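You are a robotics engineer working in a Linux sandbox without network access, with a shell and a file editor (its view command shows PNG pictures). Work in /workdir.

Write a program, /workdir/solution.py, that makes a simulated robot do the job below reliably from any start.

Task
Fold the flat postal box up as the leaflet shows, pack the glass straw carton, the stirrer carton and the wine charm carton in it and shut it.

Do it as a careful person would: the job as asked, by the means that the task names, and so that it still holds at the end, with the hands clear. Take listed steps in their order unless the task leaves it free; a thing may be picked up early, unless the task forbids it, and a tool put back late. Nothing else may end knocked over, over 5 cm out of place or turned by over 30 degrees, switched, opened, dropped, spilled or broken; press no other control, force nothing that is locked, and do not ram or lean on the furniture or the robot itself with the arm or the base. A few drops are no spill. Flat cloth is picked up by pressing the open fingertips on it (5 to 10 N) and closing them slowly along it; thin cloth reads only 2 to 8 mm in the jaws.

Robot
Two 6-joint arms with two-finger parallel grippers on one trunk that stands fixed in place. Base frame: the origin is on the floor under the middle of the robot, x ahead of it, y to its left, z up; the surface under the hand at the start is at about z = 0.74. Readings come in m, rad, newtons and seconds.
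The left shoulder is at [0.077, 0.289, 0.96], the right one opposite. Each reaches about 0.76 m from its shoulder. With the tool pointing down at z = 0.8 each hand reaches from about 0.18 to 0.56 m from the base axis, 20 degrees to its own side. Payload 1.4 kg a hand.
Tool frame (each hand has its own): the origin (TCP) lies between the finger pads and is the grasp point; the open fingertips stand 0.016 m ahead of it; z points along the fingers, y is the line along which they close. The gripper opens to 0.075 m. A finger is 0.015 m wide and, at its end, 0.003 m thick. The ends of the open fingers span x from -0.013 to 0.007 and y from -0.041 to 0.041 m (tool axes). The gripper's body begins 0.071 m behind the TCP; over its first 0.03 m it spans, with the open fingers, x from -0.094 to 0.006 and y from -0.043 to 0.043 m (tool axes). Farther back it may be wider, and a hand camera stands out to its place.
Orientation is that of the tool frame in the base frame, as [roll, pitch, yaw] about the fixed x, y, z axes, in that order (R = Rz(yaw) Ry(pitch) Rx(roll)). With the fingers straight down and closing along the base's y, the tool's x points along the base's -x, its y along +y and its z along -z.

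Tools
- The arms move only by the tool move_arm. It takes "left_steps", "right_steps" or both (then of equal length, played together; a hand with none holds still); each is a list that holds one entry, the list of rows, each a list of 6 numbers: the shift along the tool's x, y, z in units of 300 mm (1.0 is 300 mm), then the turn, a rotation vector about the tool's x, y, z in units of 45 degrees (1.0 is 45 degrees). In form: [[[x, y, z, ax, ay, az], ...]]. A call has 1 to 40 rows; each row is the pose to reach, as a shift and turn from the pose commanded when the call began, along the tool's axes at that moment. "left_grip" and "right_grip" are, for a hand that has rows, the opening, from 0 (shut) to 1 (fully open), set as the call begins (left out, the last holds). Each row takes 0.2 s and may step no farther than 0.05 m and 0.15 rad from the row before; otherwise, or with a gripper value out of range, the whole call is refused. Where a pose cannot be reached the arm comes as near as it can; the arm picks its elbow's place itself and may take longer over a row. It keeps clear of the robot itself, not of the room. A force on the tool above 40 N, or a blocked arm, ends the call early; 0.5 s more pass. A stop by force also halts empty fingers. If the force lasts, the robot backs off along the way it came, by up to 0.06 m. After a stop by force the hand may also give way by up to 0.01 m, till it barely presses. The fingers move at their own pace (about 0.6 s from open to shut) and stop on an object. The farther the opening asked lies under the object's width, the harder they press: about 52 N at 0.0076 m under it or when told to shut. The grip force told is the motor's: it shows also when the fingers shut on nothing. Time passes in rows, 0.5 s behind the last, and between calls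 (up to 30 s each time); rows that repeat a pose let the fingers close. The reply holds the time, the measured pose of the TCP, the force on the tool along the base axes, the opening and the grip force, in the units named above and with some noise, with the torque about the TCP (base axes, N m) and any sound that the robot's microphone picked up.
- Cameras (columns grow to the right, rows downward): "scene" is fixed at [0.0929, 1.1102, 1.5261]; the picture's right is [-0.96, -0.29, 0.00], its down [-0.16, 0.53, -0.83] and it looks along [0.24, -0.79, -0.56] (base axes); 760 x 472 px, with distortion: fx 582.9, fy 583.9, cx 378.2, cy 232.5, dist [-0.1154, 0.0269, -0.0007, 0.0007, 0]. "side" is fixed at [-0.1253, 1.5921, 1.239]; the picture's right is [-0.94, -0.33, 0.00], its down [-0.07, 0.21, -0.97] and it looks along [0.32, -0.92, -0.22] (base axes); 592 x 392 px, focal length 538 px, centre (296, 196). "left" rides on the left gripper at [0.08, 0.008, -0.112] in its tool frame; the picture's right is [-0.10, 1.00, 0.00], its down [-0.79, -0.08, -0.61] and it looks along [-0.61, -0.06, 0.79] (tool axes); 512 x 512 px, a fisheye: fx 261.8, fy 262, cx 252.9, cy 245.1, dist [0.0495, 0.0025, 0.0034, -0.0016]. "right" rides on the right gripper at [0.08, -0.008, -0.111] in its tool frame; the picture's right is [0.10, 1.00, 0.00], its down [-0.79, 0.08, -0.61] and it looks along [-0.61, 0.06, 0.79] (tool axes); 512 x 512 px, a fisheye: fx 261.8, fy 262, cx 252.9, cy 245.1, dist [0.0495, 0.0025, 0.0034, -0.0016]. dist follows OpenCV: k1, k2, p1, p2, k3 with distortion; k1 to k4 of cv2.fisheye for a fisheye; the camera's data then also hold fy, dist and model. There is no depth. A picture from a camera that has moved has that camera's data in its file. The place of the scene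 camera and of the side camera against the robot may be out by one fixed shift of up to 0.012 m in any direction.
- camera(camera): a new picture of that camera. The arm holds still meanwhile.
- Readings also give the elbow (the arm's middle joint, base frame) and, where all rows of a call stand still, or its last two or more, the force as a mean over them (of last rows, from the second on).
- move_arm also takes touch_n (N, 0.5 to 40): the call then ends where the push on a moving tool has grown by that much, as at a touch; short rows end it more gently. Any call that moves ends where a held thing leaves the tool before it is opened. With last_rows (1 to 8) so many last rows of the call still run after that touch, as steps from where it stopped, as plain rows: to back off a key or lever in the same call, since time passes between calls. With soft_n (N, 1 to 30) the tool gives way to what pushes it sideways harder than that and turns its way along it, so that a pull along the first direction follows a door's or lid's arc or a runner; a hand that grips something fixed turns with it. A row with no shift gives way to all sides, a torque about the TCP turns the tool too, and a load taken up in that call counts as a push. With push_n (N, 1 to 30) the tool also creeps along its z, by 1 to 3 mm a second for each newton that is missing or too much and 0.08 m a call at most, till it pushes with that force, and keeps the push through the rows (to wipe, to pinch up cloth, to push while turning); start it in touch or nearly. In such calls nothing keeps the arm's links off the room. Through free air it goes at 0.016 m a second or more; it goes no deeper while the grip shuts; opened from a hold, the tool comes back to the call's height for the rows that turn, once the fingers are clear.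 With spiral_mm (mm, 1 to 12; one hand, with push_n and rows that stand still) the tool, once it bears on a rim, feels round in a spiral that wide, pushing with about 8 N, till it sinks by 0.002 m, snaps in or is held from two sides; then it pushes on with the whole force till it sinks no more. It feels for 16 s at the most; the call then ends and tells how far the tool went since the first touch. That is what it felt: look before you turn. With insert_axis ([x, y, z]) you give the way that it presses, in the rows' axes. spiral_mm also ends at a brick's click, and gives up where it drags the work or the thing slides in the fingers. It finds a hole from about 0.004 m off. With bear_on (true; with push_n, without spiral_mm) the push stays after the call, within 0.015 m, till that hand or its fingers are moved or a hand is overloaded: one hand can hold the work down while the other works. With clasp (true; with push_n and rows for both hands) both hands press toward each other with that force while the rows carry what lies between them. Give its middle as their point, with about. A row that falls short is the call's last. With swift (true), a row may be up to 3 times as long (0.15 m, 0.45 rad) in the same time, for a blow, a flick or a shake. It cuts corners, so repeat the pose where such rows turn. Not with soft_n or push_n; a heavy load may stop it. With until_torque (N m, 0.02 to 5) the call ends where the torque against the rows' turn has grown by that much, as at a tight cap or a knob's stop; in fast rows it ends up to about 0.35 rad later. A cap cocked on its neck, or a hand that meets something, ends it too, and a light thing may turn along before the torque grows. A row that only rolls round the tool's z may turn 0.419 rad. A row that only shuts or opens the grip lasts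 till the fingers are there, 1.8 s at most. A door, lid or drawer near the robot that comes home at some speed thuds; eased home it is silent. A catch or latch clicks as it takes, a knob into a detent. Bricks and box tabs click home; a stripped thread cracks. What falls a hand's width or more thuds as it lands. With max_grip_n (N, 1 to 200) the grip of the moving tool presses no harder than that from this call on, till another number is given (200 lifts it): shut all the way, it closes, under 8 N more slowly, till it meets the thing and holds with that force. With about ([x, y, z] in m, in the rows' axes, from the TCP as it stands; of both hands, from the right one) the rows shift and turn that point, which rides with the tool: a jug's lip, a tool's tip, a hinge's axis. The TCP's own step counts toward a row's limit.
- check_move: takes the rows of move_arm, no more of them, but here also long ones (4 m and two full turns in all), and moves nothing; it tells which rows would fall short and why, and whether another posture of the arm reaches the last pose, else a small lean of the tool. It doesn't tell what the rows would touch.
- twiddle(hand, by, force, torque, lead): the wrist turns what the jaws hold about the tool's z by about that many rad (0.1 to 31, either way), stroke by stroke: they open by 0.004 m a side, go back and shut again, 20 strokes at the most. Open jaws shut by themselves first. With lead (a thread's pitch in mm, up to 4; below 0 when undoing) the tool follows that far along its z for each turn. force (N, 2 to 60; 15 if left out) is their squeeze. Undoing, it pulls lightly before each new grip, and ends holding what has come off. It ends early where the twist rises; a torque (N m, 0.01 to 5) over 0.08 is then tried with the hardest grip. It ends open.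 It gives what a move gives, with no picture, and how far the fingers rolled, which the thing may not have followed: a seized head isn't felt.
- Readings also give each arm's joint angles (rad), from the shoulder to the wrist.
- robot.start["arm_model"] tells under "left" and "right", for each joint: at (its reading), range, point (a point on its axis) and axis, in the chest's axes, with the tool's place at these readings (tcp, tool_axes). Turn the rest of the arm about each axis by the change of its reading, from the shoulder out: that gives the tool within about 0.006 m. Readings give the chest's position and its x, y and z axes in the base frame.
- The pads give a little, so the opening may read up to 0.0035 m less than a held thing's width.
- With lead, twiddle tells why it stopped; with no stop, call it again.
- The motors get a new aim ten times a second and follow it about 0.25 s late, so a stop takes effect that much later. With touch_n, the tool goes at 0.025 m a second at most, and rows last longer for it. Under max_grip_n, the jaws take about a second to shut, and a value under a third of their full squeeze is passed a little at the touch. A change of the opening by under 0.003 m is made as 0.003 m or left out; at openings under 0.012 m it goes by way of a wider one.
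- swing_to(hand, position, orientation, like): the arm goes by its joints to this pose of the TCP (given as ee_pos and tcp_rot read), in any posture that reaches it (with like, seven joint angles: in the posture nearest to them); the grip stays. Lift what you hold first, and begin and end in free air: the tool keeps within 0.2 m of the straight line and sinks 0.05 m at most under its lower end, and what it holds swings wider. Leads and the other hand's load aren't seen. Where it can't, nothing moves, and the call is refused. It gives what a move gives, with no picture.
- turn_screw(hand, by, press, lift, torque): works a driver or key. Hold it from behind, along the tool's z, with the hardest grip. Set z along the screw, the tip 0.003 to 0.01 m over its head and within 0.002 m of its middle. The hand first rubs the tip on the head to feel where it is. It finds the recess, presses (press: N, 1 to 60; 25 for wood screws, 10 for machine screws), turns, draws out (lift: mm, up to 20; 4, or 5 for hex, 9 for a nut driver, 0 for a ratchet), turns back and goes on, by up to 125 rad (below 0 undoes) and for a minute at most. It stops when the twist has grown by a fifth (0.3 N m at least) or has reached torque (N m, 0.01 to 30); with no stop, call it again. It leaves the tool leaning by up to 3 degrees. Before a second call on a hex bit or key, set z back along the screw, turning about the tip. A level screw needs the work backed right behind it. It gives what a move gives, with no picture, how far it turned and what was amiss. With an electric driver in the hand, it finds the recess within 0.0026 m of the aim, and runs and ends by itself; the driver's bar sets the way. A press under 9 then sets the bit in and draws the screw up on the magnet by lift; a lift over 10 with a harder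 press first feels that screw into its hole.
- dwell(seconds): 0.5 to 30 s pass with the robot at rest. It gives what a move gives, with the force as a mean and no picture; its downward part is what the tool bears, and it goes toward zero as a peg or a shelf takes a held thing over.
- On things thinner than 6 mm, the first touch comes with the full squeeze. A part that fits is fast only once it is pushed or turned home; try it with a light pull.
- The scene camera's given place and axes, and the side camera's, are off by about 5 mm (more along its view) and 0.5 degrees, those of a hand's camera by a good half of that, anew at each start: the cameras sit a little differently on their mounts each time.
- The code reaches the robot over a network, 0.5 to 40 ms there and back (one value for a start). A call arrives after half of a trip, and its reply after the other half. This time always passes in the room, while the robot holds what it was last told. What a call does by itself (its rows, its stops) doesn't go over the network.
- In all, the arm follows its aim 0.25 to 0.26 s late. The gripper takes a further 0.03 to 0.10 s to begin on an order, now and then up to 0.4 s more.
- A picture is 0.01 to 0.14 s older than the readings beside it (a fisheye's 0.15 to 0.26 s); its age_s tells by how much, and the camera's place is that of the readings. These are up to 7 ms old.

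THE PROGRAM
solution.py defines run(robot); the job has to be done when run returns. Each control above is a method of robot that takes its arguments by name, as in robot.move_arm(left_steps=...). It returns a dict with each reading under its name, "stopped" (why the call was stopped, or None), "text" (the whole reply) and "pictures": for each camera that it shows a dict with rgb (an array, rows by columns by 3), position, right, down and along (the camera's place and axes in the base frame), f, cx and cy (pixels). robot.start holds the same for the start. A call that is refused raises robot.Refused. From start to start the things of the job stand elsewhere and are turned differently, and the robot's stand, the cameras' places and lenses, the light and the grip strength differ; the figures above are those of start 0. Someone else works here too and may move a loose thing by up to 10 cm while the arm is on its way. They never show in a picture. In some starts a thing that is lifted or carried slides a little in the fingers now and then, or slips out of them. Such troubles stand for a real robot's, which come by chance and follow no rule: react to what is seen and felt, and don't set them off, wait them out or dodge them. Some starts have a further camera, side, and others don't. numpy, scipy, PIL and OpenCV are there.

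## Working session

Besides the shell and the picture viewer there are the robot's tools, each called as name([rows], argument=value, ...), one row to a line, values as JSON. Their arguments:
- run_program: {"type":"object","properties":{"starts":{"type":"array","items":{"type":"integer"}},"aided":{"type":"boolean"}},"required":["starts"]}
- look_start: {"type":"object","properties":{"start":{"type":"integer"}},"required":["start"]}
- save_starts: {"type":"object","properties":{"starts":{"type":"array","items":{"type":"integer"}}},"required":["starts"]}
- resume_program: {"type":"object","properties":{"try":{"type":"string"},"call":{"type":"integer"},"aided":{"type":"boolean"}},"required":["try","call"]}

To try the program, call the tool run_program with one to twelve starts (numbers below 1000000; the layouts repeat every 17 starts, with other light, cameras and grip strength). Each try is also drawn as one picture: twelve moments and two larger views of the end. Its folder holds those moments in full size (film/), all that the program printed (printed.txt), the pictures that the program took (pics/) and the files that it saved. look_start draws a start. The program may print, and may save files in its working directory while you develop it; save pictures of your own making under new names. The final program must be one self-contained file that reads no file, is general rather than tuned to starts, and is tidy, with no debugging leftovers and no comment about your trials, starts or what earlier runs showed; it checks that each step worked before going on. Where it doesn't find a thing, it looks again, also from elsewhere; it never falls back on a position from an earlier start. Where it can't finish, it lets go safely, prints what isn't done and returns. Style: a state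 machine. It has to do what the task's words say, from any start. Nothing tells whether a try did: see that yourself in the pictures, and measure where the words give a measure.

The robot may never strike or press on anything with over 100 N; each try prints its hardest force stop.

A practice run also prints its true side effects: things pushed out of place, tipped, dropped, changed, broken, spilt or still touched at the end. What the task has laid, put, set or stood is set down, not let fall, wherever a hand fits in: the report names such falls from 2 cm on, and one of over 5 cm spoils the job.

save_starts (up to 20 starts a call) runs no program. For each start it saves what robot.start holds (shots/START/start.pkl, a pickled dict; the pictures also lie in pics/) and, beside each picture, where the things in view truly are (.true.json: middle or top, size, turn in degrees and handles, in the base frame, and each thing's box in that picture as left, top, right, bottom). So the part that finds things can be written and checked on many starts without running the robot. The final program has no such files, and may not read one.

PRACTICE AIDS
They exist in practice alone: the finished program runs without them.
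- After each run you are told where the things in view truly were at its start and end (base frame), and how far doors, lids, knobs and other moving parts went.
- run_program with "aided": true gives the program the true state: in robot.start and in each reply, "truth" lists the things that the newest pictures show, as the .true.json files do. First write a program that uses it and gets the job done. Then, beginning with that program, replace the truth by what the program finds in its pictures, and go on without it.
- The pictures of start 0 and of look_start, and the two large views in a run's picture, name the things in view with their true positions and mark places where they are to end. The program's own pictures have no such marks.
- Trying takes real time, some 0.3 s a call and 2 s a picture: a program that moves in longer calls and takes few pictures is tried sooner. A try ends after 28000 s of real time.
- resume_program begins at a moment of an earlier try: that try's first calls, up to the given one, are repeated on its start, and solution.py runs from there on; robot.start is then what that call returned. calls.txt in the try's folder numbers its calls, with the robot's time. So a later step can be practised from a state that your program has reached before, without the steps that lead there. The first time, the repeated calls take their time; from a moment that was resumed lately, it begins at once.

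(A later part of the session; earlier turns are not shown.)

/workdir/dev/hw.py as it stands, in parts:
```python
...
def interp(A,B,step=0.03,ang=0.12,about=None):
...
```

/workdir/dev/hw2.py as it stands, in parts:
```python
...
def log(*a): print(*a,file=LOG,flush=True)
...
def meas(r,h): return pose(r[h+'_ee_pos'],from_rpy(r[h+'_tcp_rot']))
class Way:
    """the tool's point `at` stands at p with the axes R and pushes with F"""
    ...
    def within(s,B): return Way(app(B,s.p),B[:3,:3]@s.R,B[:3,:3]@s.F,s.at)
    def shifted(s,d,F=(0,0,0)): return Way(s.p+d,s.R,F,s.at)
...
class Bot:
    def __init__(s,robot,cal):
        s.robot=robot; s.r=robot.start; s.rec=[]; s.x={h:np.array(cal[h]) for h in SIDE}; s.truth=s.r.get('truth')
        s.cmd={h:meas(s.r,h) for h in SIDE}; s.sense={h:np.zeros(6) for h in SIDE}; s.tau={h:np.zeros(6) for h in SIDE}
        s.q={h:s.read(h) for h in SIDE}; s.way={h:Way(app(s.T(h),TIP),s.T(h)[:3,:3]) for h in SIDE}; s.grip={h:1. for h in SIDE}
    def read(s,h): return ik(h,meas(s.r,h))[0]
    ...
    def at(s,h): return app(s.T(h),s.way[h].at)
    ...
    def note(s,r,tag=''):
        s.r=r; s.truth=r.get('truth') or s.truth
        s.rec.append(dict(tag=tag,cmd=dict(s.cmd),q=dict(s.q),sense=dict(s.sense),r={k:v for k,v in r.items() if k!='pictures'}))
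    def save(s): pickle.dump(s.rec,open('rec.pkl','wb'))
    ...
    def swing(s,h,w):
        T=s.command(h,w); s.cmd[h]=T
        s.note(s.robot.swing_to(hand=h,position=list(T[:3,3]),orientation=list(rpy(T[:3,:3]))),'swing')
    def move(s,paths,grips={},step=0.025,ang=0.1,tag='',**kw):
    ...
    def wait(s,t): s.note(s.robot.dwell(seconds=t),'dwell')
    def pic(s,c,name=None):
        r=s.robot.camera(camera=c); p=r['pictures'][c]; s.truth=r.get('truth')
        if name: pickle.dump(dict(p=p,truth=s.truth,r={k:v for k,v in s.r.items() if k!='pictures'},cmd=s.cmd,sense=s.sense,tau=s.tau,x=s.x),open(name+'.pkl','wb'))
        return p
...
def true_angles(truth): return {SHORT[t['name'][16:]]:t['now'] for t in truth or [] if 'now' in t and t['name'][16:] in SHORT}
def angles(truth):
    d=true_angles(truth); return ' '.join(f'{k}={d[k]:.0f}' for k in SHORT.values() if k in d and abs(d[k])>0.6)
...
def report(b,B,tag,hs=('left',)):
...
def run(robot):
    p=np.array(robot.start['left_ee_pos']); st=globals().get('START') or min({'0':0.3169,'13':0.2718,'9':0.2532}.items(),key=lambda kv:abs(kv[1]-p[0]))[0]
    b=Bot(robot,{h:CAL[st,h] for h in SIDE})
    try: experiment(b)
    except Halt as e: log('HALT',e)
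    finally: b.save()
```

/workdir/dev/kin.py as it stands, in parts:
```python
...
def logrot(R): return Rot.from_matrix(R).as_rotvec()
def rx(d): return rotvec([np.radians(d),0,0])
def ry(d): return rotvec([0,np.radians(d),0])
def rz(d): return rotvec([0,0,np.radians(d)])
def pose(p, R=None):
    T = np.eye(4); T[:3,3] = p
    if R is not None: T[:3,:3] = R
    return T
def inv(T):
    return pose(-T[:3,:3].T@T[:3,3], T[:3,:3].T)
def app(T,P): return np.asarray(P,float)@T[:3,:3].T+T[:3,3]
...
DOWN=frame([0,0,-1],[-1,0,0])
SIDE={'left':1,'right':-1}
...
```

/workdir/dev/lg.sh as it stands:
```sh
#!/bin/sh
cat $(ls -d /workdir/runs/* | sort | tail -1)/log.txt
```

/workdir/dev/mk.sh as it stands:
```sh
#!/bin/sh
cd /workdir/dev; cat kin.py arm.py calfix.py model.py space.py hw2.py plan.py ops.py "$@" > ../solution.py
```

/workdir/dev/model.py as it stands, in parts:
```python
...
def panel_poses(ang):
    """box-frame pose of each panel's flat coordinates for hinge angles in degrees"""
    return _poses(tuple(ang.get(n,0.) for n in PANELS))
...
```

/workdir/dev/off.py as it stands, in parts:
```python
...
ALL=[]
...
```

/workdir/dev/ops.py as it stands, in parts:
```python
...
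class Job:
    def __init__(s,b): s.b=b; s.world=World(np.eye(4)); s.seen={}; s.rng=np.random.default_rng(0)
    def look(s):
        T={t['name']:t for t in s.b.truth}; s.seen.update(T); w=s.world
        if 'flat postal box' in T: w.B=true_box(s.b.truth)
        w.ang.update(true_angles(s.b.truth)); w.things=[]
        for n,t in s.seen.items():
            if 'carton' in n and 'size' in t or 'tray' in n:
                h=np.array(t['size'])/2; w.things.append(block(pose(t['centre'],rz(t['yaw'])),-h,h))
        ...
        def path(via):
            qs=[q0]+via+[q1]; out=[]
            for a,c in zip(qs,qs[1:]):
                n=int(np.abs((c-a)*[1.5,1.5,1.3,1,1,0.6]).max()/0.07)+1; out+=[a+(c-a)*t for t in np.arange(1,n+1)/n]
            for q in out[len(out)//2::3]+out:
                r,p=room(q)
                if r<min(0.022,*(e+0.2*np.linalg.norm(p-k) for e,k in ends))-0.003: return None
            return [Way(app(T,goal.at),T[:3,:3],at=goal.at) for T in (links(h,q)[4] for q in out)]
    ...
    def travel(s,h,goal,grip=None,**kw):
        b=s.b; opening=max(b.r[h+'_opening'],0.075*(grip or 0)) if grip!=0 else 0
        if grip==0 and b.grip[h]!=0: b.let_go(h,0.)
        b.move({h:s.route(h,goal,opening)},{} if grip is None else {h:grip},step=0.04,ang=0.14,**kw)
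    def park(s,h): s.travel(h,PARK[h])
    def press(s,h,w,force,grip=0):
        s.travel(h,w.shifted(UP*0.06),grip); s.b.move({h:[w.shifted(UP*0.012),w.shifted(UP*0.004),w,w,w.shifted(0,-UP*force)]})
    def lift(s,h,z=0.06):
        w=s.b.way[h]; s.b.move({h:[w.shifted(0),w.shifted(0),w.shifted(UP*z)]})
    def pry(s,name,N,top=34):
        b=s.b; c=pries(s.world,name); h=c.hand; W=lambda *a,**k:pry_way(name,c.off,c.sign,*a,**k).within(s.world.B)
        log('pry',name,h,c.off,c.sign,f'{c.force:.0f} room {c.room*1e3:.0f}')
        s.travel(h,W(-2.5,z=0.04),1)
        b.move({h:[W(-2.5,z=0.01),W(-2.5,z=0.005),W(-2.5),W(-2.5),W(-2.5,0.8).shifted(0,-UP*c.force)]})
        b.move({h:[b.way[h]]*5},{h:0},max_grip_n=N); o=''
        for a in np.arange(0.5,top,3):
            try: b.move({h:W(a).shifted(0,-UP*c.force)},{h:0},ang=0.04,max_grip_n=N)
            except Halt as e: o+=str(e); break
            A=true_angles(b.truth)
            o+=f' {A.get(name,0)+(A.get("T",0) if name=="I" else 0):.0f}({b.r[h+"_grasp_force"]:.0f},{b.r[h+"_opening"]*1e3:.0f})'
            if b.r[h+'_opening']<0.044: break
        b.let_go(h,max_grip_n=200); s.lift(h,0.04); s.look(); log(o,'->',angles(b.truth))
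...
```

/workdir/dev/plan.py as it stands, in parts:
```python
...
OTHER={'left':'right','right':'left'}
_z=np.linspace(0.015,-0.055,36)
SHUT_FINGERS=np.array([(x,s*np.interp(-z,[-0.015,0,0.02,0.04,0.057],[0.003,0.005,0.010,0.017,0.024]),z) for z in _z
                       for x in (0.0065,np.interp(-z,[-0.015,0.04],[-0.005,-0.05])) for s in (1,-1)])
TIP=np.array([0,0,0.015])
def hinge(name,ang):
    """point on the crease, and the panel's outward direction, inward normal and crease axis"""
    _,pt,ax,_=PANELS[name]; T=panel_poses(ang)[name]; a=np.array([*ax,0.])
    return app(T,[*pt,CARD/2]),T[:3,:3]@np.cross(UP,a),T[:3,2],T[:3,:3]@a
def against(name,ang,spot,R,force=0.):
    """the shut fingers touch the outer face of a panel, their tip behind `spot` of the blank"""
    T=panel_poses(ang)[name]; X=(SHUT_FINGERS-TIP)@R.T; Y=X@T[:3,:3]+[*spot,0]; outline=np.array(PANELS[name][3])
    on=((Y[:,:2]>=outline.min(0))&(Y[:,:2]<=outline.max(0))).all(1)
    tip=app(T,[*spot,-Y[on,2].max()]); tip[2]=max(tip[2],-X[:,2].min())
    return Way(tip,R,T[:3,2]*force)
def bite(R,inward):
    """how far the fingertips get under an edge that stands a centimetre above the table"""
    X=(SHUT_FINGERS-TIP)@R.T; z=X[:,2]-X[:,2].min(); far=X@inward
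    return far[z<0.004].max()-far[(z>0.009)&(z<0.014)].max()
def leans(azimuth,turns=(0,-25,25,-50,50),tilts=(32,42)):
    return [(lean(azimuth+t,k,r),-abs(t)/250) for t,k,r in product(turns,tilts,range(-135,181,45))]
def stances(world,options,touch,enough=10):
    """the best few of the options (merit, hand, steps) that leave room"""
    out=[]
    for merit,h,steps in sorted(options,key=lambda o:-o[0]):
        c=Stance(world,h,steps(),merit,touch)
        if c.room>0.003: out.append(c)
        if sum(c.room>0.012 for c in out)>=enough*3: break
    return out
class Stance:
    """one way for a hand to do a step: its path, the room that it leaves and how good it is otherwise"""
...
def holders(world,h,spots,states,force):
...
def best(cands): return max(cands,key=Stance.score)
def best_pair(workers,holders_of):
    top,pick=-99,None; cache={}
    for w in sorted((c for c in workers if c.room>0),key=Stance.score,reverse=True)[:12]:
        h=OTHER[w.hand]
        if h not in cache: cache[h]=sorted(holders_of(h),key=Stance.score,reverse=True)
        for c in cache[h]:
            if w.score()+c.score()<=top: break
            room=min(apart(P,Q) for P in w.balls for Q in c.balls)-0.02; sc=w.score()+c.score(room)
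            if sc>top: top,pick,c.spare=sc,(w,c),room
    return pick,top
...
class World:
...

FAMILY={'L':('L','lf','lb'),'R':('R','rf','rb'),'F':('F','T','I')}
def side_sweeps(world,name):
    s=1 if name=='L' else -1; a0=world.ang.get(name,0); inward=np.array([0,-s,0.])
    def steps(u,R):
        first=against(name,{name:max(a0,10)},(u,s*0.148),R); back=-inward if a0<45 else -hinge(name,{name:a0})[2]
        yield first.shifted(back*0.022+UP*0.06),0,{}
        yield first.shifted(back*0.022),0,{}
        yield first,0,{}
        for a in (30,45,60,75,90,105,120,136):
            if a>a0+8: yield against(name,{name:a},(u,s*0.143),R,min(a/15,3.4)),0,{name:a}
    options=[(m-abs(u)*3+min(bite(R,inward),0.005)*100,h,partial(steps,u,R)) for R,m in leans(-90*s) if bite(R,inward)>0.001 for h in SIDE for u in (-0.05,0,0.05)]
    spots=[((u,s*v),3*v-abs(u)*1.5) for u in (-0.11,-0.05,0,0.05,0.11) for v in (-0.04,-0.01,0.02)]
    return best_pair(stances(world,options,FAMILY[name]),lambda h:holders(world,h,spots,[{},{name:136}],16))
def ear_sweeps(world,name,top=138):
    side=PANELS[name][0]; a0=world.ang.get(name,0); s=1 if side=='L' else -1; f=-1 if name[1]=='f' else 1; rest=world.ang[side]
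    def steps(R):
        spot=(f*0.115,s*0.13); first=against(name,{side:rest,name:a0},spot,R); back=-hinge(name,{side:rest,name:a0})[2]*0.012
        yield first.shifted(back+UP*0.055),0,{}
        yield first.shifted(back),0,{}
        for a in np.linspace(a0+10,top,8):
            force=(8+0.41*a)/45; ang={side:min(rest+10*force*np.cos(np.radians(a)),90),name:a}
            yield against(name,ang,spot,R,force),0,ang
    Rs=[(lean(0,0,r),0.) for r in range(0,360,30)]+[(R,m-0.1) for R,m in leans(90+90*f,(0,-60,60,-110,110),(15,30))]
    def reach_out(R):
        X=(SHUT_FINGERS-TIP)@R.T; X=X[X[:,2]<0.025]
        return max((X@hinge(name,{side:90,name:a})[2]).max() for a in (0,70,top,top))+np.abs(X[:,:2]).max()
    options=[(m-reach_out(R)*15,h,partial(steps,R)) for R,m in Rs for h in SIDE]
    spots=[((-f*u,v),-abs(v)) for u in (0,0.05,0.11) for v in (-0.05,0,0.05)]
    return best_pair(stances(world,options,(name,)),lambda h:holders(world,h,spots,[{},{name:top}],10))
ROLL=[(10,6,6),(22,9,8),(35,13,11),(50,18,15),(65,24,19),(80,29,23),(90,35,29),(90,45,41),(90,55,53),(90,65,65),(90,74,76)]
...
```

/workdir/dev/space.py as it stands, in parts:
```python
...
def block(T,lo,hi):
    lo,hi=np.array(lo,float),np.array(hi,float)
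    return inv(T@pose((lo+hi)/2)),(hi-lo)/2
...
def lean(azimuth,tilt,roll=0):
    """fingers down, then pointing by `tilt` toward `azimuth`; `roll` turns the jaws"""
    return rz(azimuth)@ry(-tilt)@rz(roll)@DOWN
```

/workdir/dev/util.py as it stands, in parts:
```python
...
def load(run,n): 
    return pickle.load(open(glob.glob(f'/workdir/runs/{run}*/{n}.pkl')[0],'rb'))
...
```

```bash
cd /workdir/dev; python3 - <<'E'
s=open('plan.py').read()
s=s.replace("_z=np.linspace(0.015,-0.055,36)","_z=np.r_[np.linspace(0.0145,-0.005,20),np.linspace(-0.007,-0.055,21)]")
s=s.replace("[0.003,0.005,0.010,0.017,0.024]),z)","[0.003,0.0048,0.010,0.017,0.024]),z)")
a=s.index('def bite('); b=s.index('def stances(')
s=s[:a]+'''def at_edge(name,ang,spot,R,depth,push,force):
    """the shut fingers touch a panel's free edge from outside, their lowest point `depth` below it"""
    T=panel_poses(ang)[name]; _,d,n,_=hinge(name,ang); out=hinge(name,{})[1]
    e=app(T,[*spot,0.0003]); X=(SHUT_FINGERS-TIP)@R.T; low=X[:,2].min(); depth=min(depth,e[2])
    level=np.abs(X[:,2]-low-depth)<0.002; k=np.argmin(X[level]@out); c=X[level][k]
    return Way(e+UP*(c[2]-low-depth),R,n*force-d*push,TIP+R.T@c)
def grab(R,inward):
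    """how well the fingertips meet the edge of card that lies flat: 1 is best, below 0 they ride over it"""
    X=(SHUT_FINGERS-TIP)@R.T; z=X[:,2]-X[:,2].min(); far=X@inward; lead=far[z<0.0035].max()
    first=z[(far>lead-0.0003)&(z<0.0035)].min(); hang=far[z<0.02].max()-lead
    return 1-first/0.0012-max(hang-0.002,0)/0.004
def leans(azimuth,turns=(0,-25,25,-50,50),tilts=(32,42)):
    return [(lean(azimuth+t,k,r),-abs(t)/250) for t,k,r in product(turns,tilts,range(-135,181,45))]
def edge_leans(azimuth):
    """ways to hold the shut fingers against an edge that is pushed toward `azimuth`"""
    inward=rz(azimuth)[:,0]; out=[]
    for side,tilt,roll in product((0,-15,15,-28,28,-40,40),(0,4,8),range(-165,181,15)):
        R=rz(azimuth)@ry(-tilt)@rx(side)@rz(roll)@DOWN; g=grab(R,inward)
        if g>0.3: out.append((R,0.6*g-abs(side)/150))
    return out
'''+s[b:]
a=s.index('def side_sweeps'); b=s.index('def ear_sweeps')
s=s[:a]+'''LIFT=(0,3,6,9,12,16,20,25,30,36)
def fold_steps(name,spot,R,rest,stages,length):
    """get behind the free edge of a panel that rests at the angles `rest`, and push it through the stages"""
    out=hinge(name,{})[1]; total=lambda ang:sum(ang.values())
    def way(ang,push,force):
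        if total(ang)<70: return at_edge(name,ang,spot,R,0.012,push,force)
        return against(name,ang,np.array(spot)-out[:2]*0.012,R,force)
    first=way(rest,0,0); back=(out if total(rest)<70 else -hinge(name,rest)[2])*0.015
    yield first.shifted(back+UP*0.05),0,{}
    yield first.shifted(back),0,{}
    yield way(rest,np.interp(total(rest),[20,55],[6,0]),0),0,{}
    for ang,force in stages:
        if total(ang)>total(rest)+6: yield way(ang,np.interp(total(ang),[20,55],[6,0]),force*min((total(ang)-total(rest))/18,1)),0,ang
def side_sweeps(world,name):
    s=1 if name=='L' else -1; rest={name:max(world.ang.get(name,0),10)}
    stages=[({name:a},3.8) for a in (20,30,42,55,68,82,96,110,124,137)]
    options=[(m-abs(u)*3,h,partial(fold_steps,name,(u,s*0.1548),R,rest,stages,0.0533),((u,s*0.1548),R)) for R,m in edge_leans(-90*s) for h in SIDE for u in (-0.05,0,0.05)]
    spots=[((u,s*v),3*v-abs(u)*1.5) for u in (-0.11,-0.05,0,0.05,0.11) for v in (-0.04,-0.01,0.02)]
    return best_pair(stances(world,options,FAMILY[name]),lambda h:holders(world,h,spots,[{},{name:136}],17),push=np.array([0,-12.*s,0]))
'''+s[b:]
s=s.replace("for merit,h,steps in sorted(options,key=lambda o:-o[0]):\n        c=Stance(world,h,steps(),merit,touch)","for merit,h,steps,*key in sorted(options,key=lambda o:-o[0]):\n        c=Stance(world,h,steps(),merit,touch); c.key=key and key[0]")
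s=s.replace("def best_pair(workers,holders_of):","def best_pair(workers,holders_of,push=None):")
s=s.replace("force=(8+0.41*a)/45; ang=","force=1.5*min((a-a0)/15,1); ang=")
a=s.index('ROLL=');
s=s[:a]+'''ROLL=[(12,3,3),(22,5,5),(32,6,6),(44,6,6),(56,6,6),(68,6,6),(80,6,6),(90,7,7),(90,20,10),(90,34,14),(90,48,18),(90,60,26),(90,70,36),(90,78,48),(90,84,60),(90,87,72),(90,90,84)]
def front_sweeps(world):
    rest={k:world.ang.get(k,0) for k in 'FTI'}
    if sum(rest.values())<8: rest=dict(F=0,T=6,I=4)
    stages=[(dict(zip('FTI',a)),np.interp(sum(a),[100,125],[2.8,6.5])) for a in ROLL]
    options=[(m-abs(v)*4,h,partial(fold_steps,'I',(-0.188,v),R,rest,stages,0.0517),((-0.188,v),R)) for R,m in edge_leans(0) for h in SIDE for v in (-0.025,0,0.025)]
    spots=[((u,v),-abs(v)*3-u*6) for u in (0.01,0.03,0.05) for v in (-0.05,-0.025,0,0.025,0.05)]
    return best_pair(stances(world,options,('F','T','I','lf','rf')),lambda h:holders(world,h,spots,[{},{'F':90,'T':45,'I':45}],17))
'''
open('plan.py','w').write(s)
E
cat > t1.py <<'E'
from off import *
import time
print(len(edge_leans(0)))
def show(n,r):
    (p,top)=r
    return f'{n}:{top:.1f}{p[0].hand[0]}' if p else f'{n}:--'
for c in ((0.36,0.2),(0.40,0.2),(0.44,0.2),(0.40,0.26)):
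  for a in (0,20,40,60,80,110):
    B=pose([*c,0.74],rz(a)); tray=[block(np.eye(4),[0.25,-0.25,0.74],[0.58,c[1]-0.225,0.752]),block(np.eye(4),[0.25,-0.25,0.74],[0.58,c[1]-0.25,0.764])]; t=time.time(); o=[]
    o.append(show('L',side_sweeps(World(B,{'L':12},tray),'L'))); o.append(show('R',side_sweeps(World(B,{'L':80,'R':12},tray),'R')))
    for e in ('lf','rf','lb','rb'): o.append(show(e,ear_sweeps(World(B,{'L':80,'R':80},tray),e)))
    o.append(show('F',front_sweeps(World(B,dict(L=80,R=80,lf=80,rf=80,lb=80,rb=80,T=6,I=6),tray)))); ALL.clear()
    print(c,a,' '.join(o),f'{time.time()-t:.0f}s',flush=True)
E
python3 t1.py
```

```text
64
(0.36, 0.2) 0 L:2.3l R:2.1l lf:0.9l rf:0.8r lb:1.3l rb:0.8l F:-- 4s
(0.36, 0.2) 20 L:2.3l R:2.3r lf:-0.5l rf:1.3r lb:1.3l rb:1.1l F:-- 4s
(0.36, 0.2) 40 L:2.2l R:2.4r lf:-- rf:1.4r lb:1.3l rb:1.1l F:1.3r 4s
(0.36, 0.2) 60 L:2.0l R:2.2r lf:-9.0l rf:1.4r lb:1.4l rb:1.4l F:-6.2l 5s
(0.36, 0.2) 80 L:-- R:1.9l lf:-8.0l rf:1.4r lb:1.4l rb:1.3l F:-4.6l 4s
(0.36, 0.2) 110 L:1.0r R:2.3l lf:1.4r rf:0.8l lb:0.0l rb:1.4l F:-4.8l 6s
(0.4, 0.2) 0 L:2.3l R:2.1l lf:0.8l rf:1.1r lb:1.3l rb:0.7l F:-- 4s
(0.4, 0.2) 20 L:2.3l R:2.2l lf:0.7l rf:1.4r lb:1.3l rb:0.7l F:0.8r 4s
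(0.4, 0.2) 40 L:2.2l R:2.3r lf:-0.1l rf:1.4r lb:1.4l rb:0.8l F:-8.1l 4s
(0.4, 0.2) 60 L:2.2l R:2.2r lf:-1.0l rf:1.4r lb:1.4l rb:0.9l F:-6.7l 4s
(0.4, 0.2) 80 L:2.0l R:-- lf:1.4r rf:1.2r lb:1.4l rb:1.3l F:-6.5l 4s
(0.4, 0.2) 110 L:2.0r R:2.0l lf:1.4r rf:0.4l lb:1.2l rb:1.3l F:1.6r 6s
(0.44, 0.2) 0 L:2.2l R:1.7l lf:0.9l rf:1.2r lb:1.1l rb:0.6l F:0.3l 4s
(0.44, 0.2) 20 L:2.3l R:2.2r lf:0.7l rf:1.4r lb:1.3l rb:0.5l F:-7.2l 4s
(0.44, 0.2) 40 L:2.2l R:2.2r lf:0.5l rf:1.4r lb:1.3l rb:0.6l F:-- 4s
(0.44, 0.2) 60 L:2.2l R:1.7r lf:1.0r rf:1.2r lb:1.3l rb:0.8l F:-- 4s
(0.44, 0.2) 80 L:2.1l R:-- lf:1.4r rf:0.3r lb:1.4l rb:0.9l F:-7.0l 4s
(0.44, 0.2) 110 L:2.3l R:1.5l lf:1.4r rf:-0.2l lb:1.3l rb:1.3l F:1.3r 4s
(0.4, 0.26) 0 L:2.1l R:1.9l lf:0.8l rf:1.1r lb:1.0l rb:0.8l F:-- 3s
(0.4, 0.26) 20 L:2.1l R:2.2l lf:-0.9l rf:-7.9l lb:1.3l rb:0.8l F:-- 3s
(0.4, 0.26) 40 L:2.2l R:2.2r lf:-6.4l rf:1.4r lb:1.3l rb:0.7l F:-- 4s
(0.4, 0.26) 60 L:2.2l R:1.9r lf:-7.9l rf:-6.8l lb:1.3l rb:0.8l F:-- 4s
(0.4, 0.26) 80 L:2.0l R:-- lf:1.4r rf:-- lb:1.3l rb:1.2l F:-- 3s
(0.4, 0.26) 110 L:2.0r R:1.8l lf:1.3r rf:-0.0l lb:1.1l rb:1.3l F:-5.0l 4s
```

```bash
cd /workdir/dev; python3 - <<'E'
s=open('plan.py').read()
a=s.index('def leans('); b=s.index('def edge_leans')
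s=s[:a]+'''def bite(R,inward):
    """how far the fingertips get under an edge that stands a centimetre above the table"""
    X=(SHUT_FINGERS-TIP)@R.T; z=X[:,2]-X[:,2].min(); far=X@inward
    return far[z<0.004].max()-far[(z>0.009)&(z<0.02)].max()
def leans(azimuth,turns=(0,-25,25,-50,50),tilts=(32,42)):
    return [(lean(azimuth+t,k,r),-abs(t)/250) for t,k,r in product(turns,tilts,range(-135,181,45))]
def sweep_leans(azimuth):
    inward=rz(azimuth)[:,0]
    return [(R,m+min(bite(R,inward),0.003)*120) for R,m in leans(azimuth,(0,-30,30,-60,60),(8,20,32,42)) if bite(R,inward)>-0.002]
'''+s[b:]
a=s.index('LIFT=('); b=s.index('def ear_sweeps')
s=s[:a]+'''LIFT=(0,3,6,9,12,16,20,25,30,36)
def side_spots(name):
    s=1 if name=='L' else -1
    return [((u,s*v),3*v-abs(u)*1.5) for u in (-0.11,-0.05,0,0.05,0.11) for v in (-0.04,-0.01,0.02)]
def edge_lifts(world,name,push=12.):
    """raise a panel that lies flat by the friction of a firm push on its edge"""
    out=hinge(name,{})[1]; rest=world.ang.get(name,0)+(world.ang.get('T',0) if name=='I' else 0)
    pose_at=lambda a:{'T':a*0.6,'I':a*0.4} if name=='I' else {name:a}
    def steps(spot,R):
        way=lambda a,push,force:at_edge(name,pose_at(a),spot,R,max(rest,0)*0.001,push,force); first=way(rest,0,0)
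        yield first.shifted(out*0.016+UP*0.04),0,{}
        yield first.shifted(out*0.016+UP*0.006),0,{}
        yield first.shifted(out*0.014-UP*0.0015,-UP*2),0,{}
        yield first.shifted(-UP*0.0015,-UP*2-out*2),0,{}
        yield first.shifted(-UP*0.0015,-UP*1.5-out*push),0,{}
        for a in LIFT:
            if a>rest+1: yield way(a,push,min((a-rest)*0.3,3.8)),0,pose_at(a)
    spots=[(-0.188,v) for v in (0,-0.025,0.025)] if name=='I' else [(u,0.1548*out[1]) for u in (0,-0.05,0.05)]
    options=[(m-0.15*(k>0),h,partial(steps,p,R)) for R,m in edge_leans(np.degrees(np.arctan2(-out[1],-out[0]))) for h in SIDE for k,p in enumerate(spots)]
    holds=[((u,v),-abs(v)*3-u) for u in (-0.04,0,0.04) for v in (-0.04,0,0.04)] if name=='I' else side_spots(name)
    return best_pair(stances(world,options,FAMILY[name]),lambda h:holders(world,h,holds,[{}],17))
def fold_steps(name,spot,R,rest,stages):
    """get behind the free edge of a panel that rests at the angles `rest`, and push it through the stages"""
    out=hinge(name,{})[1]; total=lambda ang:sum(ang.values())
    def way(ang,push,force):
        if total(ang)<70: return at_edge(name,ang,spot,R,0.012,push,force)
        return against(name,ang,np.array(spot)-out[:2]*0.012,R,force)
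    first=way(rest,0,0); back=(out if total(rest)<70 else -hinge(name,rest)[2])*0.015
    yield first.shifted(back+UP*0.05),0,{}
    yield first.shifted(back),0,{}
    yield way(rest,np.interp(total(rest),[20,55],[6,0]),0),0,{}
    for ang,force in stages:
        if total(ang)>total(rest)+6: yield way(ang,np.interp(total(ang),[20,55],[6,0]),force*min((total(ang)-total(rest))/18,1)),0,ang
def side_sweeps(world,name):
    s=1 if name=='L' else -1; rest={name:world.ang.get(name,0)}
    stages=[({name:a},3.8) for a in (20,30,42,55,68,82,96,110,124,137)]
    options=[(m-abs(u)*3,h,partial(fold_steps,name,(u,s*0.1548),R,rest,stages)) for R,m in sweep_leans(-90*s) for h in SIDE for u in (-0.05,0,0.05)]
    return best_pair(stances(world,options,FAMILY[name]),lambda h:holders(world,h,side_spots(name),[{},{name:136}],16))
'''+s[b:]
s=s.replace("partial(fold_steps,'I',(-0.188,v),R,rest,stages,0.0517),((-0.188,v),R)) for R,m in edge_leans(0)","partial(fold_steps,'I',(-0.188,v),R,rest,stages)) for R,m in sweep_leans(0)")
s=s.replace("(90,78,48),(90,84,60),(90,87,72),(90,90,84)]","(90,78,48),(90,84,58)]")
s=s.replace("'F':('F','T','I')}","'I':('F','T','I')}")
open('plan.py','w').write(s)
s=open('ops.py').read()
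a=s.index('    def pry(')
s=s[:a]+'''    def begin(s,pair,tag,lateral=0.):
        (c,k),top=pair; b=s.b; h=c.hand; B=s.world.B
        log(tag,h,f'score {top:.1f} rooms {c.room*1e3:.0f} {k.room*1e3:.0f} {k.spare*1e3:.0f} F {k.force:.0f} z',c.ways[0].R[:,2]@B[:3,:3],'hold',app(inv(B),k.ways[0].p))
        s.park(h); s.press(k.hand,k.ways[0],k.force); s.travel(h,c.ways[0],0)
        return c,k
    def raise_edge(s,name):
        b=s.b; c,k=s.begin(edge_lifts(s.world,name),'lift '+name); h=c.hand; B=s.world.B; out=B[:3,:3]@hinge(name,{})[1]
        b.move({h:c.ways[1:4]},step=0.005); b.move({h:c.ways[4],k.hand:k.ways[0].shifted(0,-UP*k.force+out*5)}); o=''
        for w in c.ways[5:]:
            b.move({h:w},step=0.002); A=true_angles(b.truth); e=(b.at(h)-w.p)
            o+=f' {A.get(name,0)+(A.get("T",0) if name=="I" else 0):.0f}({e@out*1e3:.0f},{e[2]*1e3:.0f})'
            if e@out<-0.012: break
        w=b.way[h]; b.move({h:[w.shifted(0),w.shifted(out*0.02),w.shifted(out*0.025+UP*0.04)],k.hand:k.ways[0].shifted(0,-UP*k.force)})
        s.lift(k.hand); s.look(); log(o,'->',angles(b.truth))
    def sweep(s,pair,tag,wait=12,back=3,loud=False):
        b=s.b; c,k=s.begin(pair,tag); h=c.hand; B=s.world.B; o=''
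        for w in c.ways[1:]:
            b.move({h:w},step=0.008); o+=f' {true_angles(b.truth).get(tag,0):.0f}'
            if loud: report(b,B,' ',(h,))
        log(o); b.wait(wait); report(b,B,'held',SIDE)
        if back:
            b.move({h:[x.shifted(0) for x in c.ways[-2:-2-back:-1]]+[c.ways[-1-back].shifted(UP*0.06)]}); s.lift(k.hand); s.look(); log('->',angles(b.truth))
        return c,k
'''
open('ops.py','w').write(s)
E
cat > e1.py <<'E'
def experiment(b):
    j=Job(b); j.look(); w=j.world
    for name in 'LR':
        for N in range(3):
            j.raise_edge(name)
            if w.ang[name]>7: break
        j.sweep(side_sweeps(w,name),name,back=4)
    for name in ('lf','rf','lb','rb'): j.sweep(ear_sweeps(w,name),name,back=4)
    j.park('right'); j.park('left'); b.pic('scene','s0')
E
./mk.sh e1.py
```

```text
(no output)
```

run_program(starts=[0], aided=true)

```text
start 0: the program ran to its end; ended at 125 s after 54 calls; force stops 0; side effects: none; picture: runs/023_start0/film.png
truly, at the start (base frame, m): flat postal box middle [0.393, 0.166, 0.741], turned -92.0 degrees; glass straw carton middle [0.25, -0.158, 0.753], turned 71.0 degrees; flat postal box inside top [0.395, 0.166, 0.743], turned -92.0 degrees; stirrer carton middle [0.319, -0.185, 0.753], turned 68.0 degrees; wine charm carton middle [0.387, -0.213, 0.754], turned 65.0 degrees; white order tray middle [0.319, -0.185, 0.746], turned 68.0 degrees; flat postal box front wall middle [0.29, 0.169, 0.741], turned to -0.0 degrees (shut 90.0, open 0.0); flat postal box wall top middle [0.26, 0.17, 0.741], turned to -0.0 degrees (shut 90.0, open 0.0); flat postal box right front ear middle [0.287, 0.041, 0.741], turned to -0.0 degrees (shut 90.0, open 0.0); flat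 postal box inner wall middle [0.231, 0.171, 0.741], turned to 0.0 degrees (shut 90.0, open 0.0); flat postal box right side middle [0.39, 0.038, 0.741], turned to 0.0 degrees (shut 90.0, open 0.0); flat postal box left front ear middle [0.295, 0.297, 0.741], turned to -0.0 degrees (shut 90.0, open 0.0); flat postal box back wall middle [0.497, 0.162, 0.741], turned to -0.0 degrees (shut 90.0, open 0.0); flat postal box left side middle [0.397, 0.294, 0.741], turned to 0.0 degrees (shut 90.0, open 0.0); flat postal box right back ear middle [0.492, 0.035, 0.741], turned to 0.0 degrees (shut 90.0, open 0.0); flat postal box left back ear middle [0.5, 0.29, 0.741], turned to 0.0 degrees (shut 90.0, open 0.0)
truly, at the end (base frame, m): flat postal box middle [0.39, 0.149, 0.741], turned -99.0 degrees; glass straw carton middle [0.25, -0.158, 0.753], turned 71.0 degrees; flat postal box inside top [0.392, 0.149, 0.743], turned -99.0 degrees; stirrer carton middle [0.319, -0.185, 0.753], turned 68.0 degrees; wine charm carton middle [0.387, -0.213, 0.754], turned 65.0 degrees; flat postal box right side middle [0.369, 0.023, 0.742], turned to 0.0 degrees (shut 90.0, open 0.0); flat postal box back wall middle [0.492, 0.132, 0.742], turned to 0.0 degrees (shut 90.0, open 0.0); flat postal box right front ear middle [0.268, 0.039, 0.742], turned to 0.2 degrees (shut 90.0, open 0.0); flat postal box right back ear middle [0.47, 0.006, 0.742], turned to 0.1 degrees (shut 90.0, open 0.0); flat postal box left side middle [0.407, 0.253, 0.768], turned to 80.5 degrees (shut 90.0, open 0.0); flat postal box left back ear middle [0.508, 0.237, 0.768], turned to -1.1 degrees (shut 90.0, open 0.0); flat postal box front wall middle [0.288, 0.166, 0.742], turned to 0.1 degrees (shut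 90.0, open 0.0); flat postal box lid middle [0.589, 0.116, 0.742], turned to -0.0 degrees (shut 90.0, open 0.0); white order tray middle [0.319, -0.185, 0.746], turned 68.0 degrees; flat postal box right lid wing middle [0.573, 0.0, 0.742], turned to 0.1 degrees (shut 90.0, open 0.0); flat postal box wall top middle [0.259, 0.171, 0.742], turned to 0.5 degrees (shut 90.0, open 0.0)
truly, parts that move: flat postal box front wall turns from 90 (shut) to 0 (open) degrees: -0 at the start, -0.1 to 0.2 on the way, 0.1 at the end; flat postal box wall top turns from 90 (shut) to 0 (open) degrees: -0 at the start, -0 to 0.6 on the way, 0.5 at the end; flat postal box right front ear turns from 90 (shut) to 0 (open) degrees: -0 at the start, -0 to 0.2 on the way, 0.2 at the end; flat postal box inner wall turns from 90 (shut) to 0 (open) degrees: 0 at the start, 0 to 0 on the way, -0 at the end; flat postal box right side turns from 90 (shut) to 0 (open) degrees: 0 at the start, 0 to 0.1 on the way, 0 at the end; flat postal box left front ear turns from 90 (shut) to 0 (open) degrees: -0 at the start, -2.9 to 0.2 on the way, -1.1 at the end; flat postal box back wall turns from 90 (shut) to 0 (open) degrees: -0 at the start, -0.4 to 0.1 on the way, 0 at the end; flat postal box left side turns from 90 (shut) to 0 (open) degrees: 0 at the start, 0 to 135.9 on the way, 80.5 at the end
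```

```bash
cd /workdir/dev; ./lg.sh | cut -c1-220
```

```text
lift L left score 2.4 rooms 44 25 34 F 17 z [ 0.  0. -1.] hold [-0.11   0.02   0.001]
 2(-11,-0) 5(-13,-1) -> L=1
lift L left score 2.4 rooms 48 27 23 F 17 z [ 0.  0. -1.] hold [-0.05   0.02   0.001]
 1(-2,-2) 3(-4,-3) 4(-4,-4) 8(-5,-3) 11(-5,-4) 15(-5,-5) 16(-4,-7) 20(-4,-8) 27(-3,-7) -> L=7
L left score 2.2 rooms 35 29 24 F 16 z [ 0.     -0.5299 -0.848 ] hold [0.    0.02  0.001]
 7 6 11 18 27 38 53 75 88 107 122 135
held t=103 | l (1 76 28) e(1 3 -3) F(-2 -3 -1) g0 | r (0 21 5) e(0 1 4) F(-0 -0 -16) g0 | box 0 0 1 0 0 L=136 lf=-3 lb=-3
-> L=81 lf=-1 lb=-1
lift R right score 2.6 rooms 44 65 22 F 17 z [ 0.  0. -1.] hold [ 0.05  -0.02   0.001]
HALT  stopped in row 2 (left hand): the arm was blocked (hand on something outside); the commanded pose is now the measured one
```

```bash
cd /workdir/dev; cat > t2.py <<'E'
from off import *
import sys
R=pickle.load(open(glob.glob(f'../runs/{sys.argv[1]}*/rec.pkl')[0],'rb'))
for i,k in list(enumerate(R))[int(sys.argv[2]):int(sys.argv[3]) or None]:
    r=k['r']; o=f"{i} {r['time']:.0f}"
    for h in SIDE:
        D=inv(meas(r,h))@k['cmd'][h]; o+=f" {h[0]} {np.array(r[h+'_ee_pos'])} lead {(k['cmd'][h][:3,3]-r[h+'_ee_pos'])*1e3//1} {np.linalg.norm(logrot(D[:3,:3])):.2f} f{r[h+'_contact_force']}"
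    print(o)
E
python3 t2.py 023 -6 0
```

```text
48 112 l [0.4124 0.2703 0.8577] lead [0. 1. 5.] 0.02 f[1.2, 0.1, -2.4] r [ 0.3339 -0.2222  0.9843] lead [-6. -1.  3.] 0.01 f[0.8, -0.1, -0.4]
49 115 l [0.4337 0.1129 0.818 ] lead [ 2.  0. -5.] 0.01 f[-6.7, 2.7, 1.1] r [ 0.3339 -0.2223  0.9843] lead [-6. -1.  3.] 0.01 f[2.9, 0.8, 0.6]
50 118 l [0.4321 0.1131 0.7546] lead [-30.  18. -46.] 0.13 f[0.0, 0.2, 18.2] r [ 0.3338 -0.2224  0.9843] lead [-6. -1.  3.] 0.01 f[3.8, 1.6, 0.8]
51 121 l [0.4322 0.1134 0.7546] lead [-30.  18. -46.] 0.13 f[1.7, -0.9, 17.3] r [ 0.3635 -0.027   0.7936] lead [-3.  1. -5.] 0.01 f[-4.3, -4.8, 1.2]
52 124 l [0.4322 0.1134 0.7546] lead [-30.  18. -46.] 0.13 f[0.4, 0.1, 17.0] r [ 0.3644 -0.013   0.7559] lead [-2. 10. -7.] 0.03 f[-6.1, -7.1, 4.1]
53 124 l [0.4329 0.1139 0.7583] lead [-37. -10. -46.] 0.13 f[0.7, 0.3, 0.6] r [ 0.364  -0.0122  0.7566] lead [ 5. 60. 23.] 0.21 f[-0.5, -0.4, -0.4]
```

```bash
cd /workdir/dev; python3 - <<'E'
s=open('hw2.py').read()
s=s.replace("s.rec.append(dict(tag=tag,","s.calls+=1; s.rec.append(dict(tag=tag,call=s.calls,tau=dict(s.tau),way={h:vars(w) for h,w in s.way.items()},grip=dict(s.grip),ang=dict(s.ang),")
s=s.replace("s.robot=robot; s.r=robot.start;","s.calls=0; s.ang={}; s.robot=robot; s.r=robot.start;")
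s=s.replace("r=s.robot.camera(camera=c);","r=s.robot.camera(camera=c); s.calls+=1;")
s=s.replace("    try: experiment(b)","""    if 'RESUME' in globals():
        import glob
        R=pickle.load(open(glob.glob(f'/workdir/runs/{RESUME[0]:03d}_*/rec.pkl')[0],'rb')); k=[k for k in R if k['call']<=RESUME[1]][-1]; b.calls=RESUME[1]
        b.cmd,b.q,b.sense,b.tau,b.grip,b.ang=(k[n] for n in ('cmd','q','sense','tau','grip','ang')); b.way={h:Way(**w) for h,w in k['way'].items()}; b.truth=b.truth or k['r']['truth']
    try: experiment(b)""")
s=s.replace("    finally: b.save()","    finally: b.save(); log('calls',b.calls)")
open('hw2.py','w').write(s)
s=open('ops.py').read()
s=s.replace("s.rng=np.random.default_rng(0)","s.rng=np.random.default_rng(0); s.world.ang=b.ang")
s=s.replace("log('->',angles(b.truth))","log('->',angles(b.truth),'call',b.calls)").replace("log(o,'->',angles(b.truth))","log(o,'->',angles(b.truth),'call',b.calls)")
open('ops.py','w').write(s)
E
cat > e1.py <<'E'
def experiment(b):
    j=Job(b); j.look(); w=j.world; B=w.B; h='left'
    import os; log(os.path.exists('/workdir/runs/023_start0/rec.pkl'))
    j.park('right')
    way=Way([0.05,-0.02,0.001],DOWN).within(B)
    def trial(tag,F0,steps,other=False):
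        j.press(h,way,F0); o=tag
        try:
            for F,rep in steps:
                p={h:[way.shifted(0,F)]*rep}
                if other: p['right']=[b.way['right'].shifted(UP*0.005)]
                b.move(p); D=inv(meas(b.r,h))@b.cmd[h]; o+=f' {np.linalg.norm(D[:3,3])*1e3:.0f}/{np.linalg.norm(logrot(D[:3,:3])):.2f}'
        except Halt as e: o+=str(e)[:60]
        log(o); j.lift(h,0.04); b.swing(h,way.shifted(UP*0.05))
    trial('lat5 x1',17,[((0,-5,-17),1),((0,-5,-17),3)])
    trial('lat5 x2',17,[((0,-5,-17),2)])
    trial('lat5 x2 two',17,[((0,-5,-17),2)],True)
    trial('lat slow',17,[((0,-k,-17),2) for k in range(1,11)])
    trial('lat slow+',17,[((0,k,-17),2) for k in range(1,11)])
    trial('down',17,[((0,0,-k),2) for k in range(19,36,2)])
E
./mk.sh e1.py
```

```text
(no output)
```

run_program(starts=[0], aided=true)

```text
start 0: the program ran to its end; ended at 70 s after 59 calls; force stops 0; side effects: none; picture: runs/024_start0/film.png
truly, at the start (base frame, m): flat postal box middle [0.393, 0.166, 0.741], turned -92.0 degrees; glass straw carton middle [0.25, -0.158, 0.753], turned 71.0 degrees; flat postal box inside top [0.395, 0.166, 0.743], turned -92.0 degrees; stirrer carton middle [0.319, -0.185, 0.753], turned 68.0 degrees; wine charm carton middle [0.387, -0.213, 0.754], turned 65.0 degrees; white order tray middle [0.319, -0.185, 0.746], turned 68.0 degrees; flat postal box front wall middle [0.29, 0.169, 0.741], turned to -0.0 degrees (shut 90.0, open 0.0); flat postal box wall top middle [0.26, 0.17, 0.741], turned to -0.0 degrees (shut 90.0, open 0.0); flat postal box right front ear middle [0.287, 0.041, 0.741], turned to -0.0 degrees (shut 90.0, open 0.0); flat postal box inner wall middle [0.231, 0.171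, 0.741], turned to 0.0 degrees (shut 90.0, open 0.0); flat postal box right side middle [0.39, 0.038, 0.741], turned to 0.0 degrees (shut 90.0, open 0.0); flat postal box left front ear middle [0.295, 0.297, 0.741], turned to -0.0 degrees (shut 90.0, open 0.0); flat postal box back wall middle [0.497, 0.162, 0.741], turned to -0.0 degrees (shut 90.0, open 0.0); flat postal box left side middle [0.397, 0.294, 0.741], turned to 0.0 degrees (shut 90.0, open 0.0); flat postal box right back ear middle [0.492, 0.035, 0.741], turned to 0.0 degrees (shut 90.0, open 0.0); flat postal box left back ear middle [0.5, 0.29, 0.741], turned to 0.0 degrees (shut 90.0, open 0.0)
truly, at the end (base frame, m): flat postal box middle [0.39, 0.165, 0.741], turned -92.0 degrees; glass straw carton middle [0.25, -0.158, 0.753], turned 71.0 degrees; flat postal box inside top [0.392, 0.165, 0.743], turned -92.0 degrees; stirrer carton middle [0.319, -0.185, 0.753], turned 68.0 degrees; wine charm carton middle [0.387, -0.213, 0.754], turned 65.0 degrees; flat postal box back wall middle [0.493, 0.162, 0.742], turned to 0.1 degrees (shut 90.0, open 0.0); flat postal box right back ear middle [0.488, 0.034, 0.742], turned to 0.1 degrees (shut 90.0, open 0.0); flat postal box right side middle [0.386, 0.037, 0.742], turned to 0.1 degrees (shut 90.0, open 0.0); flat postal box lid middle [0.591, 0.159, 0.742], turned to -0.1 degrees (shut 90.0, open 0.0); flat postal box left back ear middle [0.497, 0.29, 0.742], turned to 0.2 degrees (shut 90.0, open 0.0); flat postal box front wall middle [0.287, 0.169, 0.742], turned to 0.2 degrees (shut 90.0, open 0.0); flat postal box left side middle [0.394, 0.293, 0.742], turned to 0.2 degrees (shut 90.0, open 0.0); flat postal box right lid wing middle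 [0.591, 0.041, 0.742], turned to 0.0 degrees (shut 90.0, open 0.0); flat postal box wall top middle [0.257, 0.17, 0.742], turned to 0.0 degrees (shut 90.0, open 0.0); flat postal box right front ear middle [0.283, 0.041, 0.742], turned to -0.0 degrees (shut 90.0, open 0.0); flat postal box left lid wing middle [0.598, 0.276, 0.742], turned to 0.1 degrees (shut 90.0, open 0.0)
truly, parts that move: flat postal box front wall turns from 90 (shut) to 0 (open) degrees: -0 at the start, -0 to 0.2 on the way, 0.2 at the end; flat postal box wall top turns from 90 (shut) to 0 (open) degrees: -0 at the start, -0 to -0 on the way, 0 at the end; flat postal box right front ear turns from 90 (shut) to 0 (open) degrees: -0 at the start, -0 to -0 on the way, -0 at the end; flat postal box inner wall turns from 90 (shut) to 0 (open) degrees: 0 at the start, 0 to 0 on the way, 0 at the end; flat postal box right side turns from 90 (shut) to 0 (open) degrees: 0 at the start, 0 to 0.1 on the way, 0.1 at the end; flat postal box left front ear turns from 90 (shut) to 0 (open) degrees: -0 at the start, -0 to -0 on the way, -0 at the end; flat postal box back wall turns from 90 (shut) to 0 (open) degrees: -0 at the start, -0 to 0.2 on the way, 0.1 at the end; flat postal box left side turns from 90 (shut) to 0 (open) degrees: 0 at the start, 0 to 0.2 on the way, 0.2 at the end
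```

```bash
cd /workdir/dev; ./lg.sh | cut -c1-220
```

```text
True
lat5 x1 52/0.11 52/0.11
lat5 x2 53/0.11
lat5 x2 two 52/0.11
lat slow 55/0.11 53/0.10 53/0.10 52/0.10 53/0.10 53/0.11 54/0.11 55/0.13 52/0.12 52/0.13
lat slow+ 60/0.14 62/0.15 65/0.16 68/0.18 71/0.19 74/0.20 77/0.22 80/0.23 83/0.25 82/0.24
down 62/0.14 67/0.15 72/0.16 78/0.17 83/0.18 89/0.19 92/0.20 96/0.21 101/0.22
calls 59
```

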